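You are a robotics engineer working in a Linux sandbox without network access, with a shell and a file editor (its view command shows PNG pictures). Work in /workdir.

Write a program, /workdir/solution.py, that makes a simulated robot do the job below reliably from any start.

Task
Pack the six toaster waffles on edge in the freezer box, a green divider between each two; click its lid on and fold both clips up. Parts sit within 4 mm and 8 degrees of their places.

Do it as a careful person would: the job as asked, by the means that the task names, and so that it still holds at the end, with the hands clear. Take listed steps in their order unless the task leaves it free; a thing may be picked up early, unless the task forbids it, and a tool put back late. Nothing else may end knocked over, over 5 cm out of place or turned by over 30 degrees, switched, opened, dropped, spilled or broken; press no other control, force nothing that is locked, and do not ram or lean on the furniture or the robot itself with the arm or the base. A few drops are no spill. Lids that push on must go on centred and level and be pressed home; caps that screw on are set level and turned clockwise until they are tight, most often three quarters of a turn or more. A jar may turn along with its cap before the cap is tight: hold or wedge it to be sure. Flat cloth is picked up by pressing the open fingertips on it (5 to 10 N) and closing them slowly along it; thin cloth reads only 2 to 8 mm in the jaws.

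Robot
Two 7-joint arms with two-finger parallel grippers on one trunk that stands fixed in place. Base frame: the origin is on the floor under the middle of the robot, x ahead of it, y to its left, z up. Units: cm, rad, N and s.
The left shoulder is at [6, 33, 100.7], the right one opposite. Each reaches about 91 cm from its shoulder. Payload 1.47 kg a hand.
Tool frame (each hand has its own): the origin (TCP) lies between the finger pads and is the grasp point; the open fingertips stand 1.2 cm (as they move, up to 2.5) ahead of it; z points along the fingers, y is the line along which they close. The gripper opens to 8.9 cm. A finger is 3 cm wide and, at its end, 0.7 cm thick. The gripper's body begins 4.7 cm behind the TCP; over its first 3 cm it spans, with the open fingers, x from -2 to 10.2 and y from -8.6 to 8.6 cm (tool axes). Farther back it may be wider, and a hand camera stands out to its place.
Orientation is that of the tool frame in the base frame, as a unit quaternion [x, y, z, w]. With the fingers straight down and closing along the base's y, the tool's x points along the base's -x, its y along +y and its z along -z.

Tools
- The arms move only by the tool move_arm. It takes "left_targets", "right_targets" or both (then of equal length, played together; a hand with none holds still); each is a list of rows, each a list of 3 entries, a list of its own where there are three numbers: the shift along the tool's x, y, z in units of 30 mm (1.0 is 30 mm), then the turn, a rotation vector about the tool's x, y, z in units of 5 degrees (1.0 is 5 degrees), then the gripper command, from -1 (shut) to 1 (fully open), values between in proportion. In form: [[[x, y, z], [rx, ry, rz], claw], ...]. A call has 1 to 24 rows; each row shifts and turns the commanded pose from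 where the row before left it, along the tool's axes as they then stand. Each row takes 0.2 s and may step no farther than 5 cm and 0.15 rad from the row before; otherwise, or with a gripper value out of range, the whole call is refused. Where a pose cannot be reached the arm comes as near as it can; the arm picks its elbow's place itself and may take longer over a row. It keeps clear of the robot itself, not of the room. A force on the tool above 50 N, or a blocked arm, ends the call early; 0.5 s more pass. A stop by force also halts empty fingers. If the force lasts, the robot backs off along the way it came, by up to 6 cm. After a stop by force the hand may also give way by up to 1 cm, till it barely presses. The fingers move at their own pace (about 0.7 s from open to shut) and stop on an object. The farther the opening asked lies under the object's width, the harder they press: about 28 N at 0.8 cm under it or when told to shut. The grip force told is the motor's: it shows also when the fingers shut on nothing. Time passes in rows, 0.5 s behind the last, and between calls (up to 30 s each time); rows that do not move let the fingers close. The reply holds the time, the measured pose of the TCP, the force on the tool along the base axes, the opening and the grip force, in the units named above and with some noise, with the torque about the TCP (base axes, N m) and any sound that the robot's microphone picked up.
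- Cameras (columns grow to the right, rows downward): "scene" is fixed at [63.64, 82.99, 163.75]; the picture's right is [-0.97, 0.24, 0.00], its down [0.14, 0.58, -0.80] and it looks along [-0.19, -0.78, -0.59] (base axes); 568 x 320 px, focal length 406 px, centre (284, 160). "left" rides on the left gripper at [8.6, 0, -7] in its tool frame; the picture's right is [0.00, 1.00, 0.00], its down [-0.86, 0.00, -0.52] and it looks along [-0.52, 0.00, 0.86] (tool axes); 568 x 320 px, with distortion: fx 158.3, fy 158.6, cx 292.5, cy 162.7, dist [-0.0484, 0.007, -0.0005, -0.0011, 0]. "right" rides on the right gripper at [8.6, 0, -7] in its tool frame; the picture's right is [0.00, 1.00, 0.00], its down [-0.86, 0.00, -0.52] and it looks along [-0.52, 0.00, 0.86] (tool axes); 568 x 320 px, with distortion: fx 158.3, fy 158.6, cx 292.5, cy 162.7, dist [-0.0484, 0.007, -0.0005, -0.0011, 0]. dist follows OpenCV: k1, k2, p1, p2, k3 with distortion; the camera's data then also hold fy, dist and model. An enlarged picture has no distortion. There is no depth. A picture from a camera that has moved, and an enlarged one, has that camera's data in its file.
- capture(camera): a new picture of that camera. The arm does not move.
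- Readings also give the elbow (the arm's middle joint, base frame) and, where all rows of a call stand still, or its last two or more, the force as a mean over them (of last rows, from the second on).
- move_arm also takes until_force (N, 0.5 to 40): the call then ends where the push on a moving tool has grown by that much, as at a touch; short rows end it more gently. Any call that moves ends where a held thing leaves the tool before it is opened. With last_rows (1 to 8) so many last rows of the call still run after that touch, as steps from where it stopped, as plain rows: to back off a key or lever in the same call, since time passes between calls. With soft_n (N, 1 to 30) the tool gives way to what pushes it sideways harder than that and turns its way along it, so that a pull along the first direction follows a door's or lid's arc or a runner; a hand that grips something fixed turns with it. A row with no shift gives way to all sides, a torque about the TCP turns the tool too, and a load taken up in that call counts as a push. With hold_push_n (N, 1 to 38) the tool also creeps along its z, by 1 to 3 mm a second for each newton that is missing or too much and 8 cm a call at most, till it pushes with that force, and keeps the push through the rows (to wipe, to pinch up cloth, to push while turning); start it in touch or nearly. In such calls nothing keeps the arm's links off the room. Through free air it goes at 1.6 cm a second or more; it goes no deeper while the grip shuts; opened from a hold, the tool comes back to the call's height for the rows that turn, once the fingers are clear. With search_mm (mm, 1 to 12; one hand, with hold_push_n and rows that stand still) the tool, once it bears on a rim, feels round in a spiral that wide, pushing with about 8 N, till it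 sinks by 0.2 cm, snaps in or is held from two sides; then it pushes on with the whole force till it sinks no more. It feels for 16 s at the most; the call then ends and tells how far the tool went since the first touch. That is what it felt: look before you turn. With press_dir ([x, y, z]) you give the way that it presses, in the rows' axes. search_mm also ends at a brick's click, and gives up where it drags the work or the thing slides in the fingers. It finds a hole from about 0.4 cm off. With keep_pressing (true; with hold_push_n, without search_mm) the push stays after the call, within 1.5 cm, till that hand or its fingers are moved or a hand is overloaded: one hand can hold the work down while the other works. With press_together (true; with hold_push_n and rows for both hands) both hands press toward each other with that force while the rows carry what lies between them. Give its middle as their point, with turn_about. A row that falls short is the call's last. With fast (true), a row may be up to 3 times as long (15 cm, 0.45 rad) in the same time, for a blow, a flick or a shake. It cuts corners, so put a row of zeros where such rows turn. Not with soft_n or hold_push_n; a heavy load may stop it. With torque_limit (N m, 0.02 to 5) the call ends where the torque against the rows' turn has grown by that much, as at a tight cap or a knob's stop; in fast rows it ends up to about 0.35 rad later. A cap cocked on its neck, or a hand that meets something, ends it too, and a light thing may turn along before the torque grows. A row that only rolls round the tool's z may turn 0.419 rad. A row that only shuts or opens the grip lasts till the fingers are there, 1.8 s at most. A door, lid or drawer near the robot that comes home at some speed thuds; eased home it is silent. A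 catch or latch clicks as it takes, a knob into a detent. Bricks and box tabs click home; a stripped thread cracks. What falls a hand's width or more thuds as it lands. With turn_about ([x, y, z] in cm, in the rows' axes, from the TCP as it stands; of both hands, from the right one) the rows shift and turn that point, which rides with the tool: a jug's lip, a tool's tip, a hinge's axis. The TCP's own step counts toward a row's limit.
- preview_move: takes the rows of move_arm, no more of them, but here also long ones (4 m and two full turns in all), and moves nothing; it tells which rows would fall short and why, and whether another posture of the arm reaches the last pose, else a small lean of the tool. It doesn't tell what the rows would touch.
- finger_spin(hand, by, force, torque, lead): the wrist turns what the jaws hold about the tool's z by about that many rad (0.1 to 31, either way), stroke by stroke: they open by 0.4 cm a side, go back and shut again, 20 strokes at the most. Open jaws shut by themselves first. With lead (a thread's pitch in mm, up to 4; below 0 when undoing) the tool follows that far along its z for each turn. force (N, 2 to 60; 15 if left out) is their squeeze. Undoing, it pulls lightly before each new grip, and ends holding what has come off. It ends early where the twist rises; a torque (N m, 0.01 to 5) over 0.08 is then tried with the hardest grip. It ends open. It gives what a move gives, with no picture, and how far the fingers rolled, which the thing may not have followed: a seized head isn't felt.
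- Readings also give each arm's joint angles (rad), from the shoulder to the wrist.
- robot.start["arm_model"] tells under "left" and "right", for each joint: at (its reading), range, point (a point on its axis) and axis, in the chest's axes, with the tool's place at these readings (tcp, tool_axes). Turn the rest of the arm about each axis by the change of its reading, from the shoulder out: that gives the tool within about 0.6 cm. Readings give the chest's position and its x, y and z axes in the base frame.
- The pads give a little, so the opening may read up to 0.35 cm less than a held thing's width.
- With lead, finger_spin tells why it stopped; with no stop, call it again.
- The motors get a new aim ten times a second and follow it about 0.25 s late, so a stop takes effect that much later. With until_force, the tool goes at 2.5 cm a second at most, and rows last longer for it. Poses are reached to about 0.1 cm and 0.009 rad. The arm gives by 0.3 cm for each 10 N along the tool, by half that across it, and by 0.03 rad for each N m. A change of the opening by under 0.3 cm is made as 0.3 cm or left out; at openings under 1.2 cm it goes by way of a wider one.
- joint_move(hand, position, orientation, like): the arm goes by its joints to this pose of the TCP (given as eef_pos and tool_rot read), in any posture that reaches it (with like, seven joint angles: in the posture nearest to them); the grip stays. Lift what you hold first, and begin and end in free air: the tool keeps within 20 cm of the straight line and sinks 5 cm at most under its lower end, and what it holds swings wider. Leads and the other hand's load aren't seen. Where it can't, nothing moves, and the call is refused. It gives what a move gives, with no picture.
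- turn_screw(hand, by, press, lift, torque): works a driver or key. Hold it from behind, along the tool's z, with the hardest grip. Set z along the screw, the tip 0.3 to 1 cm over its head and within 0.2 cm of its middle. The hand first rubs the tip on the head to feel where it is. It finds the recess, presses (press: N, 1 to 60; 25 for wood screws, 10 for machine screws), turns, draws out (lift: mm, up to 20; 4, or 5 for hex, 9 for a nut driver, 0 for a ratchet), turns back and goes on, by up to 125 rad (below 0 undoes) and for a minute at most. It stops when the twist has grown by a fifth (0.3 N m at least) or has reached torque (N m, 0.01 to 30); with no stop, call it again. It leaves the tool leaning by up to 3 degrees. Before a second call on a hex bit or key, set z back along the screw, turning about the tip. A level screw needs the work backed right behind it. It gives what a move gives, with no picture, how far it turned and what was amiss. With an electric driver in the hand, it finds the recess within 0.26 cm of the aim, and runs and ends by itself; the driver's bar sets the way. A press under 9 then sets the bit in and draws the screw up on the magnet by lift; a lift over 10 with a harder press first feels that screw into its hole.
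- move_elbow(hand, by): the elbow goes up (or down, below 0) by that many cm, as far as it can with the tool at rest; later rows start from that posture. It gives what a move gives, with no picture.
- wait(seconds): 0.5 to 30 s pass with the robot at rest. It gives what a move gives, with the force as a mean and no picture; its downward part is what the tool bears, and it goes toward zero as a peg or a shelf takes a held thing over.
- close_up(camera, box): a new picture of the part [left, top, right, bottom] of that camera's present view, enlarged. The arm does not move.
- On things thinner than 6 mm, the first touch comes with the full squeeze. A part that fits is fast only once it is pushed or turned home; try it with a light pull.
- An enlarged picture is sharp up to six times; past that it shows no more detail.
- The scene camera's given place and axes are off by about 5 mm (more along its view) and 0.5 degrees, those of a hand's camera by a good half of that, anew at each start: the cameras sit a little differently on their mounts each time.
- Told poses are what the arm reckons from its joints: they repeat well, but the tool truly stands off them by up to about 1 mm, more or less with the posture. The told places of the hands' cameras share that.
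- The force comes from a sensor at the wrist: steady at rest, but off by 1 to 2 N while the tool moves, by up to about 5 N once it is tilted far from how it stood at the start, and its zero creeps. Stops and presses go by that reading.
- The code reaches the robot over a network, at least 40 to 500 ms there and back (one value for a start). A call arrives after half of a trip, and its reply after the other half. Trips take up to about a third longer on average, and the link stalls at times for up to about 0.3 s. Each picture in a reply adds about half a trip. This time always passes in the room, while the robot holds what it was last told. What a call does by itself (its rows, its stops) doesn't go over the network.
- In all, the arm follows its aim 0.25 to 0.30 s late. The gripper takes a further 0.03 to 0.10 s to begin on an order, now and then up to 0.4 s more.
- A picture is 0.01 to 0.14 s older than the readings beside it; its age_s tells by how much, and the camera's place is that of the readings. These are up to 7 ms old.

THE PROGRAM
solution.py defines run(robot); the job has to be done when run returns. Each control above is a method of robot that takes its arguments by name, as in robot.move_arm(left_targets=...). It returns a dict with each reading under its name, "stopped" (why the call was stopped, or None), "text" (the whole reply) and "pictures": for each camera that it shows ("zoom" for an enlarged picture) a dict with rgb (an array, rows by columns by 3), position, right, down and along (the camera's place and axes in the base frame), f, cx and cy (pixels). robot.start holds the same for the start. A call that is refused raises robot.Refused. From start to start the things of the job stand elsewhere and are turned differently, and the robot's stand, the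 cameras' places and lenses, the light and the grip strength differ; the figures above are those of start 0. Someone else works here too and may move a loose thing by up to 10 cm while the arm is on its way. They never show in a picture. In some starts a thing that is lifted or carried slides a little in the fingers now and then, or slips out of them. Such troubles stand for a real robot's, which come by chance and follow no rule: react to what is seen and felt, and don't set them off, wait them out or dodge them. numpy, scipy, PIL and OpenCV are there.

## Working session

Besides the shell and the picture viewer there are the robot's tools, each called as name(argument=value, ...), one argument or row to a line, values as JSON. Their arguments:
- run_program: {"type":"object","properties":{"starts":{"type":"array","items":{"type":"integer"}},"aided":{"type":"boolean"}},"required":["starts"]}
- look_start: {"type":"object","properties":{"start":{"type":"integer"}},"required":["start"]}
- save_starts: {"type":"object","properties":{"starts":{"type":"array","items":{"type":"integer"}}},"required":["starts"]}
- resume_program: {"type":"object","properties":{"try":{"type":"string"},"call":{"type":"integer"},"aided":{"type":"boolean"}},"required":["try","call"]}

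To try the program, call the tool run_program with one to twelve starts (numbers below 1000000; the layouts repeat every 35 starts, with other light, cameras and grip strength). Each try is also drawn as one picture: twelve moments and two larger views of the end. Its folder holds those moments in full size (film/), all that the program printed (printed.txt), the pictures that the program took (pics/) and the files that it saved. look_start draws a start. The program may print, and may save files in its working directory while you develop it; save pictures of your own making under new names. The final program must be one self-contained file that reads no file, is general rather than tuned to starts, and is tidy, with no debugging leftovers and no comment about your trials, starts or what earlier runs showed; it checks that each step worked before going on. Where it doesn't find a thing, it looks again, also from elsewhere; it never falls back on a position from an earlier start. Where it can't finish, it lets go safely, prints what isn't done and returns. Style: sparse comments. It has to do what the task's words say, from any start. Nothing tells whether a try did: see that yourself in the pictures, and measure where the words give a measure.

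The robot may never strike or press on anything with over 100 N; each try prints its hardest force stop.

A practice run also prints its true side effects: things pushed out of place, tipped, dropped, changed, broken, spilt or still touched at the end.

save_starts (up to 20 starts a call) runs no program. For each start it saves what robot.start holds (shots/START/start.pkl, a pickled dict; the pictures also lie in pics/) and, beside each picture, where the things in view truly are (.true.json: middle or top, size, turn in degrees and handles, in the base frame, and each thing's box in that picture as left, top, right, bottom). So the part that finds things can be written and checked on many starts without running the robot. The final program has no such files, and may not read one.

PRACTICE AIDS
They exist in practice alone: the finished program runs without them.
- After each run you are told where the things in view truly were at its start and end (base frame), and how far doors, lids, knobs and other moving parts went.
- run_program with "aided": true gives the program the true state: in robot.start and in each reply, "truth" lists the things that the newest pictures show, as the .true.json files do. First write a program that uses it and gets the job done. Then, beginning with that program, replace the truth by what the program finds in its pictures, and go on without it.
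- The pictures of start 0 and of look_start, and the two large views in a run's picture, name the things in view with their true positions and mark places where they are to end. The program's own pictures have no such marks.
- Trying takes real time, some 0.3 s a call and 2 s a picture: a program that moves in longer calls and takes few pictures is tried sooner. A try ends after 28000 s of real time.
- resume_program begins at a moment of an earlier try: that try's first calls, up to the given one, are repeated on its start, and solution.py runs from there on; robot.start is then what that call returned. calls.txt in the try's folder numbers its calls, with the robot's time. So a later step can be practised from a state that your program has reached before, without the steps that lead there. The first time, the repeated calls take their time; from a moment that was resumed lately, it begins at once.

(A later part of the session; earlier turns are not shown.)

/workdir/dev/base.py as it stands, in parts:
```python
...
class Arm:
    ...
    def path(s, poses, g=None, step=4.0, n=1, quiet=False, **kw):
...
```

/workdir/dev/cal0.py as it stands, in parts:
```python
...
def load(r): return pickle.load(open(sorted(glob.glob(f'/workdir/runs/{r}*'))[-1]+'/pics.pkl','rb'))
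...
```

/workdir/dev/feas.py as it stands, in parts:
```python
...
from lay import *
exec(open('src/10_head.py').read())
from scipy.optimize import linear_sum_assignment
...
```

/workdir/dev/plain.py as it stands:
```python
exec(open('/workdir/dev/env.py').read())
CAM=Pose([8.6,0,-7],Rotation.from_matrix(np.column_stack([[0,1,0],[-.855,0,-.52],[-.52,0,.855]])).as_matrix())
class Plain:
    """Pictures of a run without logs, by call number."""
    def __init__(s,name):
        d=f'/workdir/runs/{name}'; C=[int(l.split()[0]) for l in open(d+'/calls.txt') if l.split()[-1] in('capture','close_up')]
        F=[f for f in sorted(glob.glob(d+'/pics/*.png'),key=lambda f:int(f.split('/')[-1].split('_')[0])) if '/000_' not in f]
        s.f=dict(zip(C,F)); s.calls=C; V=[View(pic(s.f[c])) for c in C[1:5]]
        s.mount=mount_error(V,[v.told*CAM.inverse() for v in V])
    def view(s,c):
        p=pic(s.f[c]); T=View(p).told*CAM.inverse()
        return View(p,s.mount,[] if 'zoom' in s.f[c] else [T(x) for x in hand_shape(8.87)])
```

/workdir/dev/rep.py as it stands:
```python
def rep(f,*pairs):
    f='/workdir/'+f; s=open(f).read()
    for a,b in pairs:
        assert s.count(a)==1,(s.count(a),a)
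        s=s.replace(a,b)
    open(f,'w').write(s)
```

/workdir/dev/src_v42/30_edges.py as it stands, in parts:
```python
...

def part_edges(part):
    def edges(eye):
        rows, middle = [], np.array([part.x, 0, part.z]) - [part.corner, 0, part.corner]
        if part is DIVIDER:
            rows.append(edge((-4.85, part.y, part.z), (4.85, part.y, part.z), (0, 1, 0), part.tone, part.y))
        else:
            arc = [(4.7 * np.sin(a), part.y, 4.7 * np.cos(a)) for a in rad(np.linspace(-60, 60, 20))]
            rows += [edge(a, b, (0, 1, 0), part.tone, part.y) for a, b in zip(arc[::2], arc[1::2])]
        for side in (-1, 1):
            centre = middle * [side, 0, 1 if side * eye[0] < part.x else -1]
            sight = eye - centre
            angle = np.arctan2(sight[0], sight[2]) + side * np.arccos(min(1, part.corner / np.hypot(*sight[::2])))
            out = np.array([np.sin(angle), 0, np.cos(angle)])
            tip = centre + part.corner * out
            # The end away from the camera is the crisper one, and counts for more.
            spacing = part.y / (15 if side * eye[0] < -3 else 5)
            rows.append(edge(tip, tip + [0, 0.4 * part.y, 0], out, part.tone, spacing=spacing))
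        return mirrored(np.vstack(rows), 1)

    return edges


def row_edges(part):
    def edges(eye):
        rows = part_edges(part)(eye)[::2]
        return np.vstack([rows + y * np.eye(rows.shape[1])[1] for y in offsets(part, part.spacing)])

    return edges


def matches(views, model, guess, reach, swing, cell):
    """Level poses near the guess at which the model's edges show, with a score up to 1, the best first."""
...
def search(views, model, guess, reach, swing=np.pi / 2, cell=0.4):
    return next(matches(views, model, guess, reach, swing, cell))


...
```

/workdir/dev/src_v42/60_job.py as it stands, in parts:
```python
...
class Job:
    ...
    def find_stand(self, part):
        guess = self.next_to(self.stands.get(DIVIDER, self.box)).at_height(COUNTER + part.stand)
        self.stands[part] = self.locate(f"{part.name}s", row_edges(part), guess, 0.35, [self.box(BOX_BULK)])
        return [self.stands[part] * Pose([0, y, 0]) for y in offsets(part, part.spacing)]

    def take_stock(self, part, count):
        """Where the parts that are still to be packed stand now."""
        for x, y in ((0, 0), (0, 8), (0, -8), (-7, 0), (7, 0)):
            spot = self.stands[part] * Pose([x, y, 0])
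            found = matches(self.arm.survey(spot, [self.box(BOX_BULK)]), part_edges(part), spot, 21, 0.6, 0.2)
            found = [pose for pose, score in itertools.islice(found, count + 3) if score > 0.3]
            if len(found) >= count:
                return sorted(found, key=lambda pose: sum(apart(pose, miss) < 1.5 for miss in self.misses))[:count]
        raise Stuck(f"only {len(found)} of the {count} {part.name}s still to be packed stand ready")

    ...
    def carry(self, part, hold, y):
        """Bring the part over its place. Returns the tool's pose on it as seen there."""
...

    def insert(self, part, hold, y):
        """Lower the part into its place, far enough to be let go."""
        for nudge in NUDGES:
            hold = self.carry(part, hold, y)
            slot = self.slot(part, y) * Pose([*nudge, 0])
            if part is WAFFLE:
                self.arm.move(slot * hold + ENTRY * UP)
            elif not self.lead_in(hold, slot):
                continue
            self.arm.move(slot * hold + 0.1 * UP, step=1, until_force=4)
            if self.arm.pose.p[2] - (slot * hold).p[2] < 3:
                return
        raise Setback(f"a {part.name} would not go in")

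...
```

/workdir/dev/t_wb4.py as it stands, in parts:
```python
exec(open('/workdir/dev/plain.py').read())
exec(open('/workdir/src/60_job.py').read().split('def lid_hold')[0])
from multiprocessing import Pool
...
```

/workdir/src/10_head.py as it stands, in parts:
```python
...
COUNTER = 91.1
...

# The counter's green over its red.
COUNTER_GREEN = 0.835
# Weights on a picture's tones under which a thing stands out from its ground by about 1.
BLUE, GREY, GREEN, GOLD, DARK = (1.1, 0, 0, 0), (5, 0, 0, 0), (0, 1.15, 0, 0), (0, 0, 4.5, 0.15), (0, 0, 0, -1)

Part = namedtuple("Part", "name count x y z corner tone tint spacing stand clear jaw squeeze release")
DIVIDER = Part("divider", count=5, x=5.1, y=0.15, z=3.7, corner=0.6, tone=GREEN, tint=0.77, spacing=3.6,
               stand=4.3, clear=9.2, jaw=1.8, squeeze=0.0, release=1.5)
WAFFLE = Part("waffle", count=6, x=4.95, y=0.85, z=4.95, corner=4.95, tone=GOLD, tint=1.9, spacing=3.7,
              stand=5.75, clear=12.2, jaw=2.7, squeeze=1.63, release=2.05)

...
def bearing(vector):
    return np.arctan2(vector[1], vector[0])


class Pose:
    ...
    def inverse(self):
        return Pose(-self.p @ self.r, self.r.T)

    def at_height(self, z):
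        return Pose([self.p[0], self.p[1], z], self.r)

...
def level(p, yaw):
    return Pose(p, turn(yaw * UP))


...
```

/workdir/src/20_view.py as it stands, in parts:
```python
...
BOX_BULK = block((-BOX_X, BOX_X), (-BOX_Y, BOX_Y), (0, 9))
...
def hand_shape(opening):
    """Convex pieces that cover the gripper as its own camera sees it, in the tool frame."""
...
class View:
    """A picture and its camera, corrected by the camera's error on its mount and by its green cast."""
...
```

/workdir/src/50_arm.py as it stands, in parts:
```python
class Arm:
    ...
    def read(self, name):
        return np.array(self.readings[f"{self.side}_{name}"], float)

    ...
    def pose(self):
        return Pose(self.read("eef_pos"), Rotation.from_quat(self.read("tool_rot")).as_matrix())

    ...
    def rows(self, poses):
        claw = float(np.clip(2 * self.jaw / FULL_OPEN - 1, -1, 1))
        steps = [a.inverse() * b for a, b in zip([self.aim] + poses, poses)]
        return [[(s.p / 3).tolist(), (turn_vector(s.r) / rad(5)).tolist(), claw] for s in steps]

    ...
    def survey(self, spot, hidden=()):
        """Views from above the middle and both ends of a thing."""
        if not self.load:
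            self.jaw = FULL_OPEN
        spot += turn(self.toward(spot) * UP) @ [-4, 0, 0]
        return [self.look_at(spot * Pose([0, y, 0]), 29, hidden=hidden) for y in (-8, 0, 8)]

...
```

```bash
cd /workdir && python - <<'E'
import sys; sys.path.insert(0,'dev')
from rep import rep
rep('src/10_head.py',
('''# The counter's green over its red.
COUNTER_GREEN = 0.835
# Weights on a picture's tones under which a thing stands out from its ground by about 1.
BLUE, GREY, GREEN, GOLD, DARK = (1.1, 0, 0, 0), (5, 0, 0, 0), (0, 1.15, 0, 0), (0, 0, 4.5, 0.15), (0, 0, 0, -1)
''','''# The counter's green over its red.
COUNTER_GREEN = 0.835
# Weights on a picture's tones under which a thing stands out from its ground by about 1.
BLUE, GREY, GREEN, DARK = (1.1, 0, 0, 0), (5, 0, 0, 0), (0, 1.15, 0, 0), (0, 0, 0, -1)
GOLD, BRIGHT_GOLD = (0, 0, 4.5, 0.15), (0, 0, 4.5, 0.8)
'''),
('corner tone tint spacing','corner tone far_tone tint spacing'),
('''tone=GREEN, tint=0.77, spacing=3.6,
               stand=4.3,''','''tone=GREEN, far_tone=GREEN, tint=0.77,
               spacing=3.6, stand=4.3,'''),
('''tone=GOLD, tint=1.9, spacing=3.7,
              stand=5.75,''','''tone=GOLD, far_tone=BRIGHT_GOLD, tint=1.9,
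              spacing=3.7, stand=5.75,'''))
rep('src/30_edges.py',
('def part_edges(part):\n','def part_edges(part, afar=False):\n    tone = part.far_tone if afar else part.tone\n\n'),
('(0, 1, 0), part.tone, part.y))\n        else','(0, 1, 0), tone, part.y))\n        else'),
('(0, 1, 0), part.tone, part.y) for','(0, 1, 0), tone, part.y) for'),
('out, part.tone, spacing','out, tone, spacing'),
('rows = part_edges(part)(eye)[::2]','rows = part_edges(part, afar=True)(eye)[::2]'))
rep('src/60_job.py',
('''            found = matches(self.arm.survey(spot, [self.box(BOX_BULK)]), part_edges(part), spot, 21, 0.6, 0.2)
''','''            views = self.arm.survey(spot, [self.box(BOX_BULK)])
            found = matches(views, part_edges(part, afar=True), spot, 21, 0.6, 0.2)
'''),
('''    def insert(self, part, hold, y):''','''    def insert(self, part, taken, y):'''),
('''            hold = self.carry(part, hold, y)''','''            hold = self.carry(part, taken, y)'''))
E
cat > dev/t_marg.py <<'E'
# lowest scores of each search in the logged runs
import glob,re,collections,sys,numpy as np
D=collections.defaultdict(list)
for k in sys.argv[1:]:
  for d in sorted(glob.glob(f'/workdir/runs/{k}*')):
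    for l in open(d+'/log.txt'):
        m=re.match(r'# search \(\(([V ]+)\) (\w+) <\S+ \S+ (\S+) .*?> ([\d.]+).*> ([\d.]+)\)$',l.strip())
        if m: D[m[2],len(m[1].split()),m[4],round(float(m[3]))].append((float(m[5]),d[-4:]))
for k,v in sorted(D.items()):
    v.sort(); print(*k,'n',len(v),'med',v[len(v)//2][0],*[f'{a}:{b}' for a,b in v[:9]])
E
python dev/t_marg.py 022 026 029
python - <<'E'
exec(open('/workdir/dev/plain.py').read())
S=[]
for r in pickle.load(open('/workdir/dev/rows.pkl','rb')):
    V=[View(pic(f)) for f in r['divider']]
    V=[View(v.picture,Pose(*r['mount']),[(v.told*CAM.inverse())(x) for x in hand_shape(8.87)],r['cast']) for v in V]
    a,b=V[0].pose([0,0,29]),V[2].pose([0,0,29]); spot=level((a+b)/2,bearing(b-a)-np.pi/2).at_height(COUNTER+DIVIDER.stand)
    M=row_edges(DIVIDER); f,s=search(V,M,search(V,M,spot,9,.5)[0],4,.12,.2); S.append((round(s,2),r['name'][-4:]))
print(sorted(S)[:8],sorted(S)[46])
E
```

```text
box_edges 1 1.60 91 n 435 med 0.83 0.15:2018 0.16:2026 0.24:2015 0.33:2015 0.36:2016 0.4:2023 0.41:2022 0.43:2024 0.44:2022
box_edges 1 46 91 n 36 med 0.71 0.53:2015 0.59:2134 0.62:2016 0.63:2126 0.66:2128 0.66:2143 0.67:2018 0.67:2021 0.67:2108
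box_edges 3 24 91 n 31 med 0.75 0.58:2026 0.63:2015 0.65:2105 0.7:2129 0.7:2130 0.7:2134 0.71:2107 0.72:2104 0.73:2143
box_edges 3 8 91 n 31 med 0.63 0.44:2015 0.52:2026 0.56:2015 0.57:2105 0.59:2015 0.61:2100 0.61:2102 0.61:2128 0.62:2103
full_box_edges 1 1.60 91 n 24 med 0.68 0.49:2110 0.53:2104 0.56:2109 0.61:2126 0.61:2129 0.61:2133 0.62:2111 0.63:2125 0.63:2128
lid_edges 1 1.60 91 n 67 med 0.92 0.73:2131 0.74:2026 0.74:2134 0.74:2134 0.75:2022 0.77:2108 0.77:2143 0.82:2127 0.84:2107
lid_edges 1 1.60 97 n 36 med 0.8 0.68:2131 0.7:2026 0.71:2108 0.73:2020 0.73:2104 0.74:2102 0.75:2022 0.76:2127 0.77:2023
lid_edges 1 46 91 n 36 med 0.95 0.84:2134 0.88:2015 0.89:2021 0.91:2018 0.91:2025 0.91:2126 0.92:2100 0.92:2128 0.93:2022
lid_edges 3 60 91 n 36 med 0.83 0.5:2100 0.64:2107 0.66:2102 0.66:2108 0.67:2126 0.67:2134 0.7:2016 0.74:2133 0.75:2106
part_edges 1 0.50 95 n 61 med 0.84 0.02:2015 0.04:2015 0.05:2018 0.06:2024 0.21:2016 0.56:2015 0.61:2016 0.63:2016 0.68:2016
part_edges 1 0.50 96 n 54 med 0.84 0.7:2022 0.72:2022 0.72:2023 0.73:2020 0.73:2022 0.75:2021 0.76:2024 0.77:2028 0.78:2021
part_edges 1 1.60 95 n 186 med 0.95 0.55:2026 0.8:2124 0.83:2026 0.84:2128 0.85:2015 0.86:2102 0.86:2109 0.86:2126 0.87:2024
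part_edges 1 1.60 97 n 220 med 0.9 0.28:2111 0.34:2143 0.41:2111 0.41:2111 0.47:2143 0.47:2143 0.7:2134 0.71:2105 0.75:2020
row_edges 3 24 95 n 57 med 0.47 0.32:2015 0.32:2022 0.34:2022 0.35:2109 0.37:2021 0.37:2128 0.38:2109 0.39:2015 0.39:2018
row_edges 3 24 97 n 51 med 0.71 0.55:2132 0.56:2103 0.59:2132 0.6:2100 0.62:2128 0.63:2014 0.63:2100 0.64:2105 0.64:2128
row_edges 3 8 95 n 57 med 0.53 0.35:2022 0.37:2022 0.4:2015 0.42:2109 0.43:2025 0.43:2109 0.44:2015 0.44:2020 0.45:2132
row_edges 3 8 97 n 51 med 0.48 0.39:2014 0.39:2100 0.4:2100 0.41:2143 0.42:2020 0.42:2021 0.42:2132 0.42:2132 0.43:2128
[(0.08, '1062'), (0.09, '3022'), (0.09, '3057'), (0.44, '2011'), (0.45, '2128'), (0.46, '1082'), (0.46, '2004'), (0.46, '2102')] (0.55, '2105')
```

```bash
cd /workdir && python - <<'E'
import sys; sys.path.insert(0,'dev')
from rep import rep
rep('src/60_job.py',('row_edges(part), guess, 0.35,','row_edges(part), guess, 0.32,'))
E
dev/mk.sh final && cp solution.py dev/final_v43.py && diff dev/final_v42.py solution.py; awk 'length>120' solution.py; python -m pyflakes solution.py 2>&1 | head
```

```text
1121 solution.py
23a24,25
> # The counter's green over its red.
> COUNTER_GREEN = 0.835
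25c27,28
< BLUE, GREY, GREEN, GOLD, DARK = (1.1, 0, 0, 0), (5, 0, 0, 0), (0, 1.15, 0, 0), (0, 0, 4.5, 0.15), (0, 0, 0, -1)
---
> BLUE, GREY, GREEN, DARK = (1.1, 0, 0, 0), (5, 0, 0, 0), (0, 1.15, 0, 0), (0, 0, 0, -1)
> GOLD, BRIGHT_GOLD = (0, 0, 4.5, 0.15), (0, 0, 4.5, 0.8)
27,31c30,34
< Part = namedtuple("Part", "name count x y z corner tone tint spacing stand clear jaw squeeze release")
< DIVIDER = Part("divider", count=5, x=5.1, y=0.15, z=3.7, corner=0.6, tone=GREEN, tint=0.77, spacing=3.6,
<                stand=4.3, clear=9.2, jaw=1.8, squeeze=0.0, release=1.5)
< WAFFLE = Part("waffle", count=6, x=4.95, y=0.85, z=4.95, corner=4.95, tone=GOLD, tint=1.9, spacing=3.7,
<               stand=5.75, clear=12.2, jaw=2.7, squeeze=1.63, release=2.05)
---
> Part = namedtuple("Part", "name count x y z corner tone far_tone tint spacing stand clear jaw squeeze release")
> DIVIDER = Part("divider", count=5, x=5.1, y=0.15, z=3.7, corner=0.6, tone=GREEN, far_tone=GREEN, tint=0.77,
>                spacing=3.6, stand=4.3, clear=9.2, jaw=1.8, squeeze=0.0, release=1.5)
> WAFFLE = Part("waffle", count=6, x=4.95, y=0.85, z=4.95, corner=4.95, tone=GOLD, far_tone=BRIGHT_GOLD, tint=1.9,
>               spacing=3.7, stand=5.75, clear=12.2, jaw=2.7, squeeze=1.63, release=2.05)
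158c161
<     """A picture and its camera, corrected by the camera's error on its mount."""
---
>     """A picture and its camera, corrected by the camera's error on its mount and by its green cast."""
160c163
<     def __init__(self, picture, mount=None, hidden=()):
---
>     def __init__(self, picture, mount=None, hidden=(), cast=0.0):
168a172
>         green -= cast
262c266,268
< def part_edges(part):
---
> def part_edges(part, afar=False):
>     tone = part.far_tone if afar else part.tone
> 
266c272
<             rows.append(edge((-4.85, part.y, part.z), (4.85, part.y, part.z), (0, 1, 0), part.tone, part.y))
---
>             rows.append(edge((-4.85, part.y, part.z), (4.85, part.y, part.z), (0, 1, 0), tone, part.y))
269c275
<             rows += [edge(a, b, (0, 1, 0), part.tone, part.y) for a, b in zip(arc[::2], arc[1::2])]
---
>             rows += [edge(a, b, (0, 1, 0), tone, part.y) for a, b in zip(arc[::2], arc[1::2])]
278c284
<             rows.append(edge(tip, tip + [0, 0.4 * part.y, 0], out, part.tone, spacing=spacing))
---
>             rows.append(edge(tip, tip + [0, 0.4 * part.y, 0], out, tone, spacing=spacing))
286c292
<         rows = part_edges(part)(eye)[::2]
---
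>         rows = part_edges(part, afar=True)(eye)[::2]
383a390,396
> def green_cast(views):
>     """How much greener than it is the camera shows the counter."""
>     points = grid(np.mean([view.pose([0, 0, 28]) for view in views], 0), 40, 0.5, COUNTER)
>     ratios = [view.sample(points, np.float32((view.rgb[..., 1] + 8.0) / (view.rgb[..., 0] + 8.0))) for view in views]
>     return float(np.clip(np.log(np.nanmedian(ratios) / COUNTER_GREEN), -0.12, 0.12))
> 
> 
442c455
<         self.mount = None
---
>         self.mount, self.cast = None, 0.0
544c557
<         return View(picture, self.mount, [*map(self.pose, hand_shape(self.read("opening"))), *hidden])
---
>         return View(picture, self.mount, [*map(self.pose, hand_shape(self.read("opening"))), *hidden], self.cast)
580a594
>         self.cast = green_cast(views)
717c731
<         self.stands[part] = self.locate(f"{part.name}s", row_edges(part), guess, 0.35, [self.box(BOX_BULK)])
---
>         self.stands[part] = self.locate(f"{part.name}s", row_edges(part), guess, 0.32, [self.box(BOX_BULK)])
724c738,739
<             found = matches(self.arm.survey(spot, [self.box(BOX_BULK)]), part_edges(part), spot, 21, 0.6, 0.2)
---
>             views = self.arm.survey(spot, [self.box(BOX_BULK)])
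>             found = matches(views, part_edges(part, afar=True), spot, 21, 0.6, 0.2)
825c840
<     def insert(self, part, hold, y):
---
>     def insert(self, part, taken, y):
828c843
<             hold = self.carry(part, hold, y)
---
>             hold = self.carry(part, taken, y)
python3.13: No module named pyflakes
```

run_program(
  starts=[3058,3059,3060,3061,3062,3063,3064,3065,3066,3067,3068,3069],
  aided=false,
)

```text
start 3058: the program ran to its end; ended at 418 s after 242 calls; force stops 0; side effects: none; picture: runs/035_start3058/film.png
truly, at the start (base frame, cm): freezer box middle [64.8, -24.1, 94.3], turned -28.0 degrees; divider middle [48.2, -17.4, 95.3], turned -46.0 degrees; divider middle [50.8, -14.9, 95.3], turned -46.0 degrees; divider middle [53.4, -12.4, 95.3], turned -46.0 degrees; divider middle [56.0, -9.9, 95.3], turned -46.0 degrees; divider middle [58.6, -7.4, 95.3], turned -46.0 degrees; toaster waffle middle [37.7, -10.2, 96.7], turned -43.0 degrees; toaster waffle middle [40.3, -7.5, 96.7], turned -43.0 degrees; toaster waffle middle [42.8, -4.8, 96.7], turned -43.0 degrees; toaster waffle middle [45.3, -2.1, 96.7], turned -43.0 degrees; toaster waffle middle [47.9, 0.6, 96.7], turned -43.0 degrees; toaster waffle middle [50.4, 3.3, 96.7], turned -43.0 degrees; freezer box lid middle [85.7, -40.2, 94.5], turned 36.0 degrees; toast rack middle [44.1, -3.4, 93.2], turned -43.0 degrees; divider holder middle [53.4, -12.4, 92.4], turned -46.0 degrees; batter bowl middle [59.9, 13.0, 95.5], turned -135.0 degrees
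truly, at the end (base frame, cm): freezer box middle [64.5, -24.2, 94.3], turned -29.0 degrees; divider middle [67.6, -18.8, 95.1], turned -29.0 degrees; divider middle [66.0, -21.5, 95.1], turned -29.0 degrees; divider middle [64.5, -24.3, 95.1], turned -29.0 degrees; divider middle [63.0, -26.9, 95.1], turned -29.0 degrees; divider middle [61.5, -29.6, 95.1], turned -29.0 degrees; toaster waffle middle [68.2, -17.4, 96.4], turned -29.0 degrees; toaster waffle middle [66.6, -20.2, 96.4], turned -29.0 degrees; toaster waffle middle [65.1, -22.8, 96.4], turned -29.0 degrees; toaster waffle middle [63.6, -25.6, 96.4], turned -29.0 degrees; toaster waffle middle [62.1, -28.2, 96.4], turned -29.0 degrees; toaster waffle middle [60.7, -30.9, 96.3], turned -29.0 degrees; freezer box lid middle [64.5, -24.2, 100.7], turned 151.0 degrees; left box clip middle [59.1, -21.2, 97.4], turned to -0.0 degrees (shut 0.0, open 90.0)
truly, parts that move: left box clip turns from 0 (shut) to 90 (open) degrees: 90 at the start, -0 to 90 on the way, -0 at the end; right box clip turns from 0 (shut) to 90 (open) degrees: 90 at the start, -0 to 90 on the way, -0 at the end
Done: the box is packed, its lid is on and both clips are up.

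start 3059: the program ran to its end; ended at 448 s after 241 calls; force stops 0; side effects: none; picture: runs/035_start3059/film.png
truly, at the start (base frame, cm): freezer box middle [60.4, -35.7, 94.3], turned -44.0 degrees; divider middle [41.5, -31.2, 95.3], turned -51.0 degrees; divider middle [44.3, -28.9, 95.3], turned -51.0 degrees; divider middle [47.1, -26.7, 95.3], turned -51.0 degrees; divider middle [49.9, -24.5, 95.3], turned -51.0 degrees; divider middle [52.7, -22.2, 95.3], turned -51.0 degrees; toaster waffle middle [33.3, -18.3, 96.7], turned -52.0 degrees; toaster waffle middle [36.3, -16.1, 96.7], turned -52.0 degrees; toaster waffle middle [39.2, -13.8, 96.7], turned -52.0 degrees; toaster waffle middle [42.1, -11.5, 96.7], turned -52.0 degrees; toaster waffle middle [45.0, -9.3, 96.7], turned -52.0 degrees; toaster waffle middle [47.9, -7.0, 96.7], turned -52.0 degrees; freezer box lid middle [76.4, -51.3, 94.5], turned -77.0 degrees; toast rack middle [40.6, -12.7, 93.2], turned -52.0 degrees; batter bowl middle [56.4, 2.3, 95.5], turned -135.0 degrees; left box clip middle [54.7, -30.3, 95.9], turned to 90.0 degrees (shut 0.0, open 90.0)
truly, at the end (base frame, cm): freezer box middle [60.4, -35.6, 94.3], turned -44.0 degrees; divider middle [64.8, -31.1, 95.1], turned -44.0 degrees; divider middle [62.7, -33.4, 95.1], turned -43.0 degrees; divider middle [60.5, -35.7, 95.1], turned -43.0 degrees; divider middle [58.4, -37.9, 95.1], turned -44.0 degrees; toaster waffle middle [65.9, -30.1, 96.3], turned -44.0 degrees; toaster waffle middle [63.8, -32.3, 96.3], turned -44.0 degrees; toaster waffle middle [61.5, -34.6, 96.3], turned -44.0 degrees; toaster waffle middle [59.3, -36.7, 96.3], turned -44.0 degrees; toaster waffle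 middle [57.4, -39.1, 96.3], turned -44.0 degrees; toaster waffle middle [55.1, -41.1, 96.3], turned -43.0 degrees; freezer box lid middle [60.4, -35.6, 100.7], turned -44.0 degrees; left box clip middle [56.0, -31.3, 97.4], turned to -0.0 degrees (shut 0.0, open 90.0); divider holder middle [47.0, -26.9, 92.4], turned -51.0 degrees; right box clip middle [64.9, -39.9, 97.4], turned to -0.0 degrees (shut 0.0, open 90.0); toast rack middle [40.6, -12.7, 93.2], turned -52.0 degrees
truly, parts that move: left box clip turns from 0 (shut) to 90 (open) degrees: 90 at the start, -0 to 90 on the way, -0 at the end; right box clip turns from 0 (shut) to 90 (open) degrees: 90 at the start, -0 to 90 on the way, -0 at the end
Done: the box is packed, its lid is on and both clips are up.

start 3060: the program ran to its end; ended at 389 s after 252 calls; force stops 0; side effects: none; picture: runs/035_start3060/film.png
truly, at the start (base frame, cm): freezer box middle [63.7, -24.8, 94.3], turned -40.0 degrees; divider middle [40.9, -16.8, 95.3], turned -41.0 degrees; divider middle [43.2, -14.0, 95.3], turned -41.0 degrees; divider middle [45.6, -11.3, 95.3], turned -41.0 degrees; divider middle [47.9, -8.6, 95.3], turned -41.0 degrees; divider middle [50.3, -5.9, 95.3], turned -41.0 degrees; toaster waffle middle [33.4, -7.1, 96.7], turned -34.0 degrees; toaster waffle middle [35.5, -4.1, 96.7], turned -34.0 degrees; toaster waffle middle [37.6, -1.0, 96.7], turned -34.0 degrees; toaster waffle middle [39.6, 2.1, 96.7], turned -34.0 degrees; toaster waffle middle [41.7, 5.1, 96.7], turned -34.0 degrees; toaster waffle middle [43.8, 8.2, 96.7], turned -34.0 degrees; freezer box lid middle [76.9, -37.7, 94.5], turned 154.0 degrees; toast rack middle [38.6, 0.5, 93.2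], turned -34.0 degrees; divider holder middle [45.6, -11.3, 92.4], turned -41.0 degrees; batter bowl middle [56.4, 16.5, 95.5], turned -135.0 degrees
truly, at the end (base frame, cm): freezer box middle [63.5, -24.6, 94.3], turned -41.0 degrees; divider middle [67.6, -20.0, 95.1], turned -41.0 degrees; divider middle [65.6, -22.4, 95.1], turned -41.0 degrees; divider middle [63.6, -24.7, 95.1], turned -41.0 degrees; divider middle [61.6, -27.0, 95.1], turned -41.0 degrees; divider middle [59.5, -29.4, 95.1], turned -41.0 degrees; toaster waffle middle [68.7, -18.8, 96.3], turned -41.0 degrees; toaster waffle middle [66.6, -21.3, 96.3], turned -41.0 degrees; toaster waffle middle [64.6, -23.5, 96.3], turned -41.0 degrees; toaster waffle middle [62.6, -25.9, 96.3], turned -41.0 degrees; toaster waffle middle [60.6, -28.2, 96.4], turned -41.0 degrees; toaster waffle middle [58.5, -30.5, 96.4], turned -41.0 degrees; freezer box lid middle [63.5, -24.6, 100.7], turned 139.0 degrees; left box clip middle [58.8, -20.6, 97.4], turned to -0.0 degrees (shut 0.0, open 90.0); batter bowl middle [56.4, 16.5, 95.5], turned -135.0 degrees
truly, parts that move: left box clip turns from 0 (shut) to 90 (open) degrees: 90 at the start, -0 to 90 on the way, -0 at the end; right box clip turns from 0 (shut) to 90 (open) degrees: 90 at the start, -0 to 90 on the way, -0 at the end
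Done: the box is packed, its lid is on and both clips are up.

start 3061: the program ran to its end; ended at 442 s after 264 calls; force stops 0; side effects: none; picture: runs/035_start3061/film.png
truly, at the start (base frame, cm): freezer box middle [61.5, -22.2, 94.3], turned -24.0 degrees; divider middle [44.1, -14.7, 95.3], turned -46.0 degrees; divider middle [46.7, -12.2, 95.3], turned -46.0 degrees; divider middle [49.3, -9.7, 95.3], turned -46.0 degrees; divider middle [51.9, -7.2, 95.3], turned -46.0 degrees; divider middle [54.5, -4.7, 95.3], turned -46.0 degrees; toaster waffle middle [33.8, -7.9, 96.7], turned -41.0 degrees; toaster waffle middle [36.2, -5.1, 96.7], turned -41.0 degrees; toaster waffle middle [38.7, -2.3, 96.7], turned -41.0 degrees; toaster waffle middle [41.1, 0.5, 96.7], turned -41.0 degrees; toaster waffle middle [43.5, 3.3, 96.7], turned -41.0 degrees; toaster waffle middle [45.9, 6.1, 96.7], turned -41.0 degrees; freezer box lid middle [73.6, -34.5, 94.5], turned -40.0 degrees; batter bowl middle [56.4, 16.5, 95.5], turned -135.0 degrees; toast rack middle [39.9, -0.9, 93.2], turned -41.0 degrees; divider holder middle [49.3, -9.7, 92.4], turned -46.0 degrees
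truly, at the end (base frame, cm): freezer box middle [61.3, -22.7, 94.3], turned -23.0 degrees; divider middle [63.8, -17.0, 95.1], turned -23.0 degrees; divider middle [62.6, -19.9, 95.1], turned -23.0 degrees; divider middle [61.4, -22.8, 95.1], turned -23.0 degrees; divider middle [60.2, -25.6, 95.1], turned -23.0 degrees; divider middle [59.0, -28.5, 95.1], turned -23.0 degrees; toaster waffle middle [64.4, -15.6, 96.4], turned -23.0 degrees; toaster waffle middle [63.2, -18.5, 96.4], turned -23.0 degrees; toaster waffle middle [62.0, -21.3, 96.4], turned -23.0 degrees; toaster waffle middle [60.8, -24.1, 96.4], turned -23.0 degrees; toaster waffle middle [59.5, -27.1, 96.4], turned -23.0 degrees; toaster waffle middle [58.4, -30.0, 96.4], turned -23.0 degrees; freezer box lid middle [61.3, -22.7, 100.7], turned -23.0 degrees; left box clip middle [55.7, -20.3, 97.4], turned to -0.0 degrees (shut 0.0, open 90.0); batter bowl middle [56.4, 16.5, 95.5], turned -135.0 degrees
truly, parts that move: left box clip turns from 0 (shut) to 90 (open) degrees: 90 at the start, -0 to 90 on the way, -0 at the end; right box clip turns from 0 (shut) to 90 (open) degrees: 90 at the start, -0 to 90 on the way, -0 at the end
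Trying again: a divider is not where it was
Trying again: stopped in row 4 (right hand): the held thing left the tool; the commanded pose is now the measured one
Done: the box is packed, its lid is on and both clips are up.

start 3062: the program ran to its end; ended at 419 s after 251 calls; force stops 0; side effects: none; picture: runs/035_start3062/film.png
truly, at the start (base frame, cm): freezer box middle [60.5, -22.8, 94.3], turned -36.0 degrees; divider middle [44.2, -12.2, 95.3], turned -48.0 degrees; divider middle [46.9, -9.8, 95.3], turned -48.0 degrees; divider middle [49.6, -7.4, 95.3], turned -48.0 degrees; divider middle [52.3, -5.0, 95.3], turned -48.0 degrees; divider middle [55.0, -2.6, 95.3], turned -48.0 degrees; toaster waffle middle [31.4, -6.8, 96.7], turned -45.0 degrees; toaster waffle middle [34.0, -4.1, 96.7], turned -45.0 degrees; toaster waffle middle [36.6, -1.5, 96.7], turned -45.0 degrees; toaster waffle middle [39.3, 1.1, 96.7], turned -45.0 degrees; toaster waffle middle [41.9, 3.7, 96.7], turned -45.0 degrees; toaster waffle middle [44.5, 6.3, 96.7], turned -45.0 degrees; freezer box lid middle [78.4, -39.7, 94.5], turned -152.0 degrees; left box clip middle [54.2, -18.3, 95.9], turned to 90.0 degrees (shut 0.0, open 90.0); heat dial middle [76.0, 51.6, 96.9], turned to 0.0 degrees (shut 0.0, open 180.0); toast rack middle [37.9, -0.2, 93.2], turned -45.0 degrees
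truly, at the end (base frame, cm): freezer box middle [60.7, -23.0, 94.3], turned -36.0 degrees; divider middle [60.8, -23.1, 95.1], turned -36.0 degrees; divider middle [59.0, -25.6, 95.1], turned -36.0 degrees; divider middle [57.2, -28.1, 95.1], turned -36.0 degrees; toaster waffle middle [59.8, -24.5, 96.3], turned -36.0 degrees; toaster waffle middle [58.1, -27.1, 96.3], turned -36.0 degrees; toaster waffle middle [56.2, -29.5, 96.3], turned -36.0 degrees; freezer box lid middle [60.7, -23.0, 100.7], turned -36.0 degrees; left box clip middle [55.7, -19.4, 97.4], turned to 0.0 degrees (shut 0.0, open 90.0); batter bowl middle [56.4, 16.5, 95.5], turned -135.0 degrees
truly, parts that move: left box clip turns from 0 (shut) to 90 (open) degrees: 90 at the start, 0 to 90 on the way, 0 at the end; heat dial turns from 0 (shut) to 180 (open) degrees: 0 at the start, 0 to 0 on the way, 0 at the end; right box clip turns from 0 (shut) to 90 (open) degrees: 90 at the start, -0 to 90 on the way, -0 at the end
Done: the box is packed, its lid is on and both clips are up.

start 3063: the program ran to its end; ended at 270 s after 168 calls; force stops 0; side effects: none; picture: runs/035_start3063/film.png
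truly, at the start (base frame, cm): freezer box middle [64.5, -22.8, 94.3], turned -45.0 degrees; divider middle [46.1, -12.7, 95.3], turned -61.0 degrees; divider middle [49.2, -10.9, 95.3], turned -61.0 degrees; divider middle [52.3, -9.2, 95.3], turned -61.0 degrees; divider middle [55.5, -7.4, 95.3], turned -61.0 degrees; divider middle [58.6, -5.6, 95.3], turned -61.0 degrees; toaster waffle middle [34.2, -6.9, 96.7], turned -45.0 degrees; toaster waffle middle [36.8, -4.4, 96.7], turned -45.0 degrees; toaster waffle middle [39.5, -1.8, 96.7], turned -45.0 degrees; toaster waffle middle [42.1, 0.8, 96.7], turned -45.0 degrees; toaster waffle middle [44.7, 3.4, 96.7], turned -45.0 degrees; toaster waffle middle [47.4, 6.0, 96.7], turned -45.0 degrees; freezer box lid middle [75.8, -36.2, 94.5], turned -37.0 degrees; toast rack middle [40.8, -0.5, 93.2], turned -45.0 degrees; batter bowl middle [56.4, 16.5, 95.5], turned -135.0 degrees; left box clip middle [58.9, -17.3, 95.9], turned to 90.0 degrees (shut 0.0, open 90.0)
truly, at the end (base frame, cm): freezer box middle [57.6, -32.1, 94.3], turned -43.0 degrees; divider middle [61.9, -27.6, 95.1], turned -43.0 degrees; divider middle [59.8, -29.9, 95.1], turned -43.0 degrees; divider middle [57.7, -32.1, 95.1], turned -43.0 degrees; divider middle [55.6, -7.3, 95.3], turned -60.0 degrees; divider middle [58.8, -5.4, 95.3], turned -60.0 degrees; toaster waffle middle [34.2, -6.9, 96.7], turned -45.0 degrees; toaster waffle middle [36.8, -4.4, 96.7], turned -45.0 degrees; toaster waffle middle [39.5, -1.8, 96.7], turned -45.0 degrees; toaster waffle middle [42.1, 0.8, 96.7], turned -45.0 degrees; toaster waffle middle [44.7, 3.4, 96.7], turned -45.0 degrees; toaster waffle middle [47.4, 6.0, 96.7], turned -45.0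 degrees; freezer box lid middle [75.8, -36.2, 94.5], turned -37.0 degrees; left box clip middle [51.9, -26.7, 95.9], turned to 90.0 degrees (shut 0.0, open 90.0); right box clip middle [63.3, -37.5, 95.9], turned to 90.0 degrees (shut 0.0, open 90.0); batter bowl middle [56.4, 16.5, 95.5], turned -135.0 degrees
truly, parts that move: left box clip turns from 0 (shut) to 90 (open) degrees: 90 at the start, 90 to 90 on the way, 90 at the end; right box clip turns from 0 (shut) to 90 (open) degrees: 90 at the start, 90 to 90 on the way, 90 at the end
Trying again: a divider would not go in
Stopped: the box cannot be made out. Not done: packing the dividers, packing the waffles, clicking the lid on, folding the clips up.

start 3064: the program ran to its end; ended at 511 s after 269 calls; force stops 0; side effects: none; picture: runs/035_start3064/film.png
truly, at the start (base frame, cm): freezer box middle [58.3, -27.1, 94.3], turned -82.0 degrees; divider middle [38.4, -15.5, 95.3], turned -51.0 degrees; divider middle [41.2, -13.2, 95.3], turned -51.0 degrees; divider middle [44.0, -10.9, 95.3], turned -51.0 degrees; divider middle [46.8, -8.7, 95.3], turned -51.0 degrees; divider middle [49.6, -6.4, 95.3], turned -51.0 degrees; toaster waffle middle [27.3, -9.0, 96.7], turned -48.0 degrees; toaster waffle middle [30.1, -6.5, 96.7], turned -48.0 degrees; toaster waffle middle [32.8, -4.0, 96.7], turned -48.0 degrees; toaster waffle middle [35.6, -1.6, 96.7], turned -48.0 degrees; toaster waffle middle [38.3, 0.9, 96.7], turned -48.0 degrees; toaster waffle middle [41.1, 3.4, 96.7], turned -48.0 degrees; freezer box lid middle [74.6, -42.7, 94.5], turned 110.0 degrees; toast rack middle [34.2, -2.8, 93.2], turned -48.0 degrees; batter bowl middle [52.8, 13.0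, 95.5], turned -135.0 degrees; divider holder middle [44.0, -10.9, 92.4], turned -51.0 degrees
truly, at the end (base frame, cm): freezer box middle [58.6, -27.0, 94.3], turned -83.0 degrees; divider middle [64.8, -26.4, 95.1], turned -83.0 degrees; divider middle [61.6, -26.8, 95.1], turned -83.0 degrees; divider middle [58.6, -27.1, 95.1], turned -83.0 degrees; divider middle [55.5, -27.5, 95.1], turned -83.0 degrees; divider middle [52.4, -27.8, 95.1], turned -83.0 degrees; toaster waffle middle [66.3, -26.4, 96.3], turned -84.0 degrees; toaster waffle middle [63.1, -26.6, 96.3], turned -83.0 degrees; toaster waffle middle [60.0, -26.9, 96.3], turned -83.0 degrees; toaster waffle middle [57.0, -27.4, 96.4], turned -83.0 degrees; toaster waffle middle [53.9, -27.7, 96.4], turned -83.0 degrees; toaster waffle middle [50.8, -28.1, 96.3], turned -83.0 degrees; freezer box lid middle [58.6, -27.0, 100.7], turned 97.0 degrees; right box clip middle [59.3, -33.2, 97.4], turned to -0.0 degrees (shut 0.0, open 90.0); left box clip middle [57.9, -20.9, 97.4], turned to 0.0 degrees (shut 0.0, open 90.0)
truly, parts that move: left box clip turns from 0 (shut) to 90 (open) degrees: 90 at the start, 0 to 90 on the way, 0 at the end; right box clip turns from 0 (shut) to 90 (open) degrees: 90 at the start, -0 to 90 on the way, -0 at the end
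Trying again: the lid is not where it was
Done: the box is packed, its lid is on and both clips are up.

start 3065: the program ran to its end; ended at 367 s after 242 calls; force stops 0; side effects: none; picture: runs/035_start3065/film.png
truly, at the start (base frame, cm): freezer box middle [65.4, -31.2, 94.3], turned -50.0 degrees; divider middle [47.3, -26.8, 95.3], turned -54.0 degrees; divider middle [50.2, -24.7, 95.3], turned -54.0 degrees; divider middle [53.1, -22.6, 95.3], turned -54.0 degrees; divider middle [56.0, -20.4, 95.3], turned -54.0 degrees; divider middle [58.9, -18.3, 95.3], turned -54.0 degrees; toaster waffle middle [36.3, -18.1, 96.7], turned -46.0 degrees; toaster waffle middle [39.0, -15.6, 96.7], turned -46.0 degrees; toaster waffle middle [41.7, -13.0, 96.7], turned -46.0 degrees; toaster waffle middle [44.3, -10.5, 96.7], turned -46.0 degrees; toaster waffle middle [47.0, -7.9, 96.7], turned -46.0 degrees; toaster waffle middle [49.7, -5.3, 96.7], turned -46.0 degrees; freezer box lid middle [78.0, -45.1, 94.5], turned 149.0 degrees; toast rack middle [43.0, -11.7, 93.2], turned -46.0 degrees; batter bowl middle [59.9, 5.9, 95.5], turned -135.0 degrees; divider holder middle [53.1, -22.6, 92.4], turned -54.0 degrees
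truly, at the end (base frame, cm): freezer box middle [65.3, -31.2, 94.3], turned -52.0 degrees; divider middle [70.2, -27.5, 95.1], turned -52.0 degrees; divider middle [67.8, -29.4, 95.1], turned -52.0 degrees; divider middle [65.3, -31.3, 95.1], turned -52.0 degrees; divider middle [62.9, -33.2, 95.1], turned -52.0 degrees; divider middle [60.4, -35.1, 95.1], turned -52.0 degrees; toaster waffle middle [71.3, -26.4, 96.3], turned -52.0 degrees; toaster waffle middle [69.0, -28.4, 96.3], turned -52.0 degrees; toaster waffle middle [66.4, -30.4, 96.3], turned -52.0 degrees; toaster waffle middle [64.1, -32.1, 96.4], turned -52.0 degrees; toaster waffle middle [61.5, -34.1, 96.4], turned -52.0 degrees; toaster waffle middle [59.1, -36.0, 96.4], turned -52.0 degrees; freezer box lid middle [65.3, -31.2, 100.7], turned 128.0 degrees; left box clip middle [61.5, -26.4, 97.4], turned to -0.0 degrees (shut 0.0, open 90.0); divider holder middle [53.6, -22.9, 92.4], turned -57.0 degrees; right box clip middle [69.1, -36.1, 97.4], turned to -0.0 degrees (shut 0.0, open 90.0)
truly, parts that move: left box clip turns from 0 (shut) to 90 (open) degrees: 90 at the start, -0 to 90 on the way, -0 at the end; right box clip turns from 0 (shut) to 90 (open) degrees: 90 at the start, -0 to 90 on the way, -0 at the end
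Done: the box is packed, its lid is on and both clips are up.

start 3066: the program ran to its end; ended at 390 s after 241 calls; force stops 0; side effects: none; picture: runs/035_start3066/film.png
truly, at the start (base frame, cm): freezer box middle [58.2, -27.3, 94.3], turned -44.0 degrees; divider middle [40.2, -17.8, 95.3], turned -48.0 degrees; divider middle [42.9, -15.4, 95.3], turned -48.0 degrees; divider middle [45.6, -13.0, 95.3], turned -48.0 degrees; divider middle [48.3, -10.6, 95.3], turned -48.0 degrees; divider middle [50.9, -8.2, 95.3], turned -48.0 degrees; toaster waffle middle [29.4, -11.2, 96.7], turned -45.0 degrees; toaster waffle middle [32.0, -8.6, 96.7], turned -45.0 degrees; toaster waffle middle [34.6, -6.0, 96.7], turned -45.0 degrees; toaster waffle middle [37.3, -3.4, 96.7], turned -45.0 degrees; toaster waffle middle [39.9, -0.8, 96.7], turned -45.0 degrees; toaster waffle middle [42.5, 1.8, 96.7], turned -45.0 degrees; freezer box lid middle [76.9, -42.1, 94.5], turned 55.0 degrees; toast rack middle [36.0, -4.7, 93.2], turned -45.0 degrees; batter bowl middle [52.8, 13.0, 95.5], turned -135.0 degrees; divider holder middle [45.6, -13.0, 92.4], turned -48.0 degrees
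truly, at the end (base frame, cm): freezer box middle [58.2, -27.1, 94.3], turned -45.0 degrees; divider middle [62.7, -22.8, 95.1], turned -45.0 degrees; divider middle [60.5, -25.0, 95.1], turned -45.0 degrees; divider middle [58.3, -27.2, 95.1], turned -45.0 degrees; divider middle [56.1, -29.4, 95.1], turned -45.0 degrees; divider middle [53.9, -31.6, 95.1], turned -45.0 degrees; toaster waffle middle [63.7, -21.8, 96.3], turned -45.0 degrees; toaster waffle middle [61.6, -24.0, 96.3], turned -45.0 degrees; toaster waffle middle [59.3, -26.1, 96.3], turned -45.0 degrees; toaster waffle middle [57.0, -28.3, 96.3], turned -45.0 degrees; toaster waffle middle [55.0, -30.6, 96.3], turned -45.0 degrees; toaster waffle middle [52.8, -32.6, 96.3], turned -45.0 degrees; freezer box lid middle [58.2, -27.1, 100.7], turned 135.0 degrees; left box clip middle [53.9, -22.8, 97.4], turned to -0.0 degrees (shut 0.0, open 90.0); right box clip middle [62.6, -31.5, 97.4], turned to -0.0 degrees (shut 0.0, open 90.0); divider holder middle [45.7, -12.8, 92.4], turned -48.0 degrees
truly, parts that move: left box clip turns from 0 (shut) to 90 (open) degrees: 90 at the start, -0 to 90 on the way, -0 at the end; right box clip turns from 0 (shut) to 90 (open) degrees: 90 at the start, -0 to 90 on the way, -0 at the end
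Done: the box is packed, its lid is on and both clips are up.

start 3067: the program ran to its end; ended at 381 s after 247 calls; force stops 0; side effects: none; picture: runs/035_start3067/film.png
truly, at the start (base frame, cm): freezer box middle [69.6, -24.0, 94.3], turned -53.0 degrees; divider middle [50.9, -10.5, 95.3], turned -68.0 degrees; divider middle [54.3, -9.1, 95.3], turned -68.0 degrees; divider middle [57.6, -7.7, 95.3], turned -68.0 degrees; divider middle [60.9, -6.4, 95.3], turned -68.0 degrees; divider middle [64.3, -5.0, 95.3], turned -68.0 degrees; toaster waffle middle [37.5, -3.8, 96.7], turned -50.0 degrees; toaster waffle middle [40.3, -1.5, 96.7], turned -50.0 degrees; toaster waffle middle [43.2, 0.9, 96.7], turned -50.0 degrees; toaster waffle middle [46.0, 3.3, 96.7], turned -50.0 degrees; toaster waffle middle [48.9, 5.6, 96.7], turned -50.0 degrees; toaster waffle middle [51.7, 8.0, 96.7], turned -50.0 degrees; freezer box lid middle [86.6, -40.4, 94.5], turned -117.0 degrees; toast rack middle [44.6, 2.1, 93.2], turned -50.0 degrees; divider holder middle [57.6, -7.7, 92.4], turned -68.0 degrees; batter bowl middle [63.4, 16.5, 95.5], turned -135.0 degrees
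truly, at the end (base frame, cm): freezer box middle [69.7, -23.8, 94.3], turned -55.0 degrees; divider middle [74.8, -20.3, 95.1], turned -55.0 degrees; divider middle [72.3, -22.1, 95.1], turned -55.0 degrees; divider middle [69.7, -23.9, 95.1], turned -55.0 degrees; divider middle [67.2, -25.6, 95.1], turned -55.0 degrees; divider middle [64.7, -27.4, 95.1], turned -55.0 degrees; toaster waffle middle [76.0, -19.3, 96.3], turned -55.0 degrees; toaster waffle middle [73.5, -21.1, 96.3], turned -55.0 degrees; toaster waffle middle [70.9, -23.0, 96.3], turned -55.0 degrees; toaster waffle middle [68.3, -24.8, 96.4], turned -55.0 degrees; toaster waffle middle [65.9, -26.5, 96.4], turned -55.0 degrees; toaster waffle middle [63.5, -28.3, 96.4], turned -55.0 degrees; freezer box lid middle [69.7, -23.8, 100.7], turned -55.0 degrees
truly, parts that move: left box clip turns from 0 (shut) to 90 (open) degrees: 90 at the start, -0 to 90 on the way, -0 at the end; right box clip turns from 0 (shut) to 90 (open) degrees: 90 at the start, -0 to 90 on the way, -0 at the end
Done: the box is packed, its lid is on and both clips are up.

start 3068: the program ran to its end; ended at 175 s after 111 calls; force stops 0; side effects: none; picture: runs/035_start3068/film.png
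truly, at the start (base frame, cm): freezer box middle [57.8, -26.2, 94.3], turned -46.0 degrees; divider middle [43.5, -16.5, 95.3], turned -48.0 degrees; divider middle [46.1, -14.1, 95.3], turned -48.0 degrees; divider middle [48.8, -11.7, 95.3], turned -48.0 degrees; divider middle [51.5, -9.3, 95.3], turned -48.0 degrees; divider middle [54.2, -6.9, 95.3], turned -48.0 degrees; toaster waffle middle [29.9, -9.5, 96.7], turned -41.0 degrees; toaster waffle middle [32.3, -6.7, 96.7], turned -41.0 degrees; toaster waffle middle [34.7, -3.8, 96.7], turned -41.0 degrees; toaster waffle middle [37.1, -1.0, 96.7], turned -41.0 degrees; toaster waffle middle [39.6, 1.8, 96.7], turned -41.0 degrees; toaster waffle middle [42.0, 4.6, 96.7], turned -41.0 degrees; freezer box lid middle [78.7, -47.4, 94.5], turned 74.0 degrees; toast rack middle [35.9, -2.4, 93.2], turned -41.0 degrees; divider holder middle [48.8, -11.7, 92.4], turned -48.0 degrees; left box clip middle [52.4, -20.6, 95.9], turned to 90.0 degrees (shut 0.0, open 90.0)
truly, at the end (base frame, cm): freezer box middle [57.8, -26.2, 94.3], turned -46.0 degrees; divider middle [43.5, -16.5, 95.3], turned -48.0 degrees; divider middle [46.1, -14.1, 95.3], turned -48.0 degrees; divider middle [48.8, -11.7, 95.3], turned -48.0 degrees; divider middle [51.5, -9.3, 95.3], turned -48.0 degrees; divider middle [54.2, -6.9, 95.3], turned -48.0 degrees; toaster waffle middle [29.9, -9.5, 96.7], turned -41.0 degrees; toaster waffle middle [32.3, -6.7, 96.7], turned -41.0 degrees; toaster waffle middle [34.7, -3.8, 96.7], turned -41.0 degrees; toaster waffle middle [37.1, -1.0, 96.7], turned -41.0 degrees; toaster waffle middle [39.6, 1.8, 96.7], turned -41.0 degrees; toaster waffle middle [42.0, 4.6, 96.7], turned -41.0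 degrees; freezer box lid middle [78.7, -47.4, 94.5], turned 74.0 degrees; left box clip middle [52.4, -20.6, 95.9], turned to 90.0 degrees (shut 0.0, open 90.0); right box clip middle [63.2, -31.9, 95.9], turned to 90.0 degrees (shut 0.0, open 90.0)
truly, parts that move: left box clip turns from 0 (shut) to 90 (open) degrees: 90 at the start, 90 to 90 on the way, 90 at the end; right box clip turns from 0 (shut) to 90 (open) degrees: 90 at the start, 90 to 90 on the way, 90 at the end; waffle iron lid turns from 0 (shut) to 122 (open) degrees: 122 at the start, 122 to 122 on the way, 122 at the end
Stopped: the dividers cannot be found. Not done: packing the dividers, packing the waffles, clicking the lid on, folding the clips up.

start 3069: the program ran to its end; ended at 414 s after 248 calls; force stops 0; side effects: none; picture: runs/035_start3069/film.png
truly, at the start (base frame, cm): freezer box middle [66.0, -17.1, 94.3], turned -51.0 degrees; divider middle [49.4, -10.9, 95.3], turned -55.0 degrees; divider middle [52.3, -8.8, 95.3], turned -55.0 degrees; divider middle [55.3, -6.7, 95.3], turned -55.0 degrees; divider middle [58.2, -4.7, 95.3], turned -55.0 degrees; divider middle [61.1, -2.6, 95.3], turned -55.0 degrees; toaster waffle middle [36.4, -0.4, 96.7], turned -53.0 degrees; toaster waffle middle [39.4, 1.9, 96.7], turned -53.0 degrees; toaster waffle middle [42.3, 4.1, 96.7], turned -53.0 degrees; toaster waffle middle [45.3, 6.3, 96.7], turned -53.0 degrees; toaster waffle middle [48.3, 8.5, 96.7], turned -53.0 degrees; toaster waffle middle [51.2, 10.7, 96.7], turned -53.0 degrees; freezer box lid middle [85.0, -38.6, 94.5], turned 153.0 degrees; toast rack middle [43.8, 5.2, 93.2], turned -53.0 degrees; batter bowl middle [59.9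, 20.0, 95.5], turned -135.0 degrees; divider holder middle [55.3, -6.7, 92.4], turned -55.0 degrees
truly, at the end (base frame, cm): freezer box middle [65.9, -17.2, 94.3], turned -52.0 degrees; divider middle [71.0, -13.5, 95.1], turned -53.0 degrees; divider middle [68.4, -15.4, 95.1], turned -52.0 degrees; divider middle [66.0, -17.3, 95.1], turned -52.0 degrees; divider middle [63.5, -19.2, 95.1], turned -52.0 degrees; divider middle [61.0, -21.1, 95.1], turned -52.0 degrees; toaster waffle middle [72.0, -12.5, 96.4], turned -52.0 degrees; toaster waffle middle [69.7, -14.4, 96.4], turned -52.0 degrees; toaster waffle middle [67.3, -16.4, 96.3], turned -52.0 degrees; toaster waffle middle [64.7, -18.2, 96.4], turned -52.0 degrees; toaster waffle middle [62.2, -20.1, 96.4], turned -52.0 degrees; toaster waffle middle [59.8, -22.0, 96.4], turned 127.0 degrees; freezer box lid middle [65.9, -17.2, 100.7], turned 127.0 degrees; batter bowl middle [59.9, 20.0, 95.5], turned -135.0 degrees
truly, parts that move: left box clip turns from 0 (shut) to 90 (open) degrees: 90 at the start, -0 to 90 on the way, -0 at the end; right box clip turns from 0 (shut) to 90 (open) degrees: 90 at the start, -0 to 90 on the way, -0 at the end
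Done: the box is packed, its lid is on and both clips are up.
```

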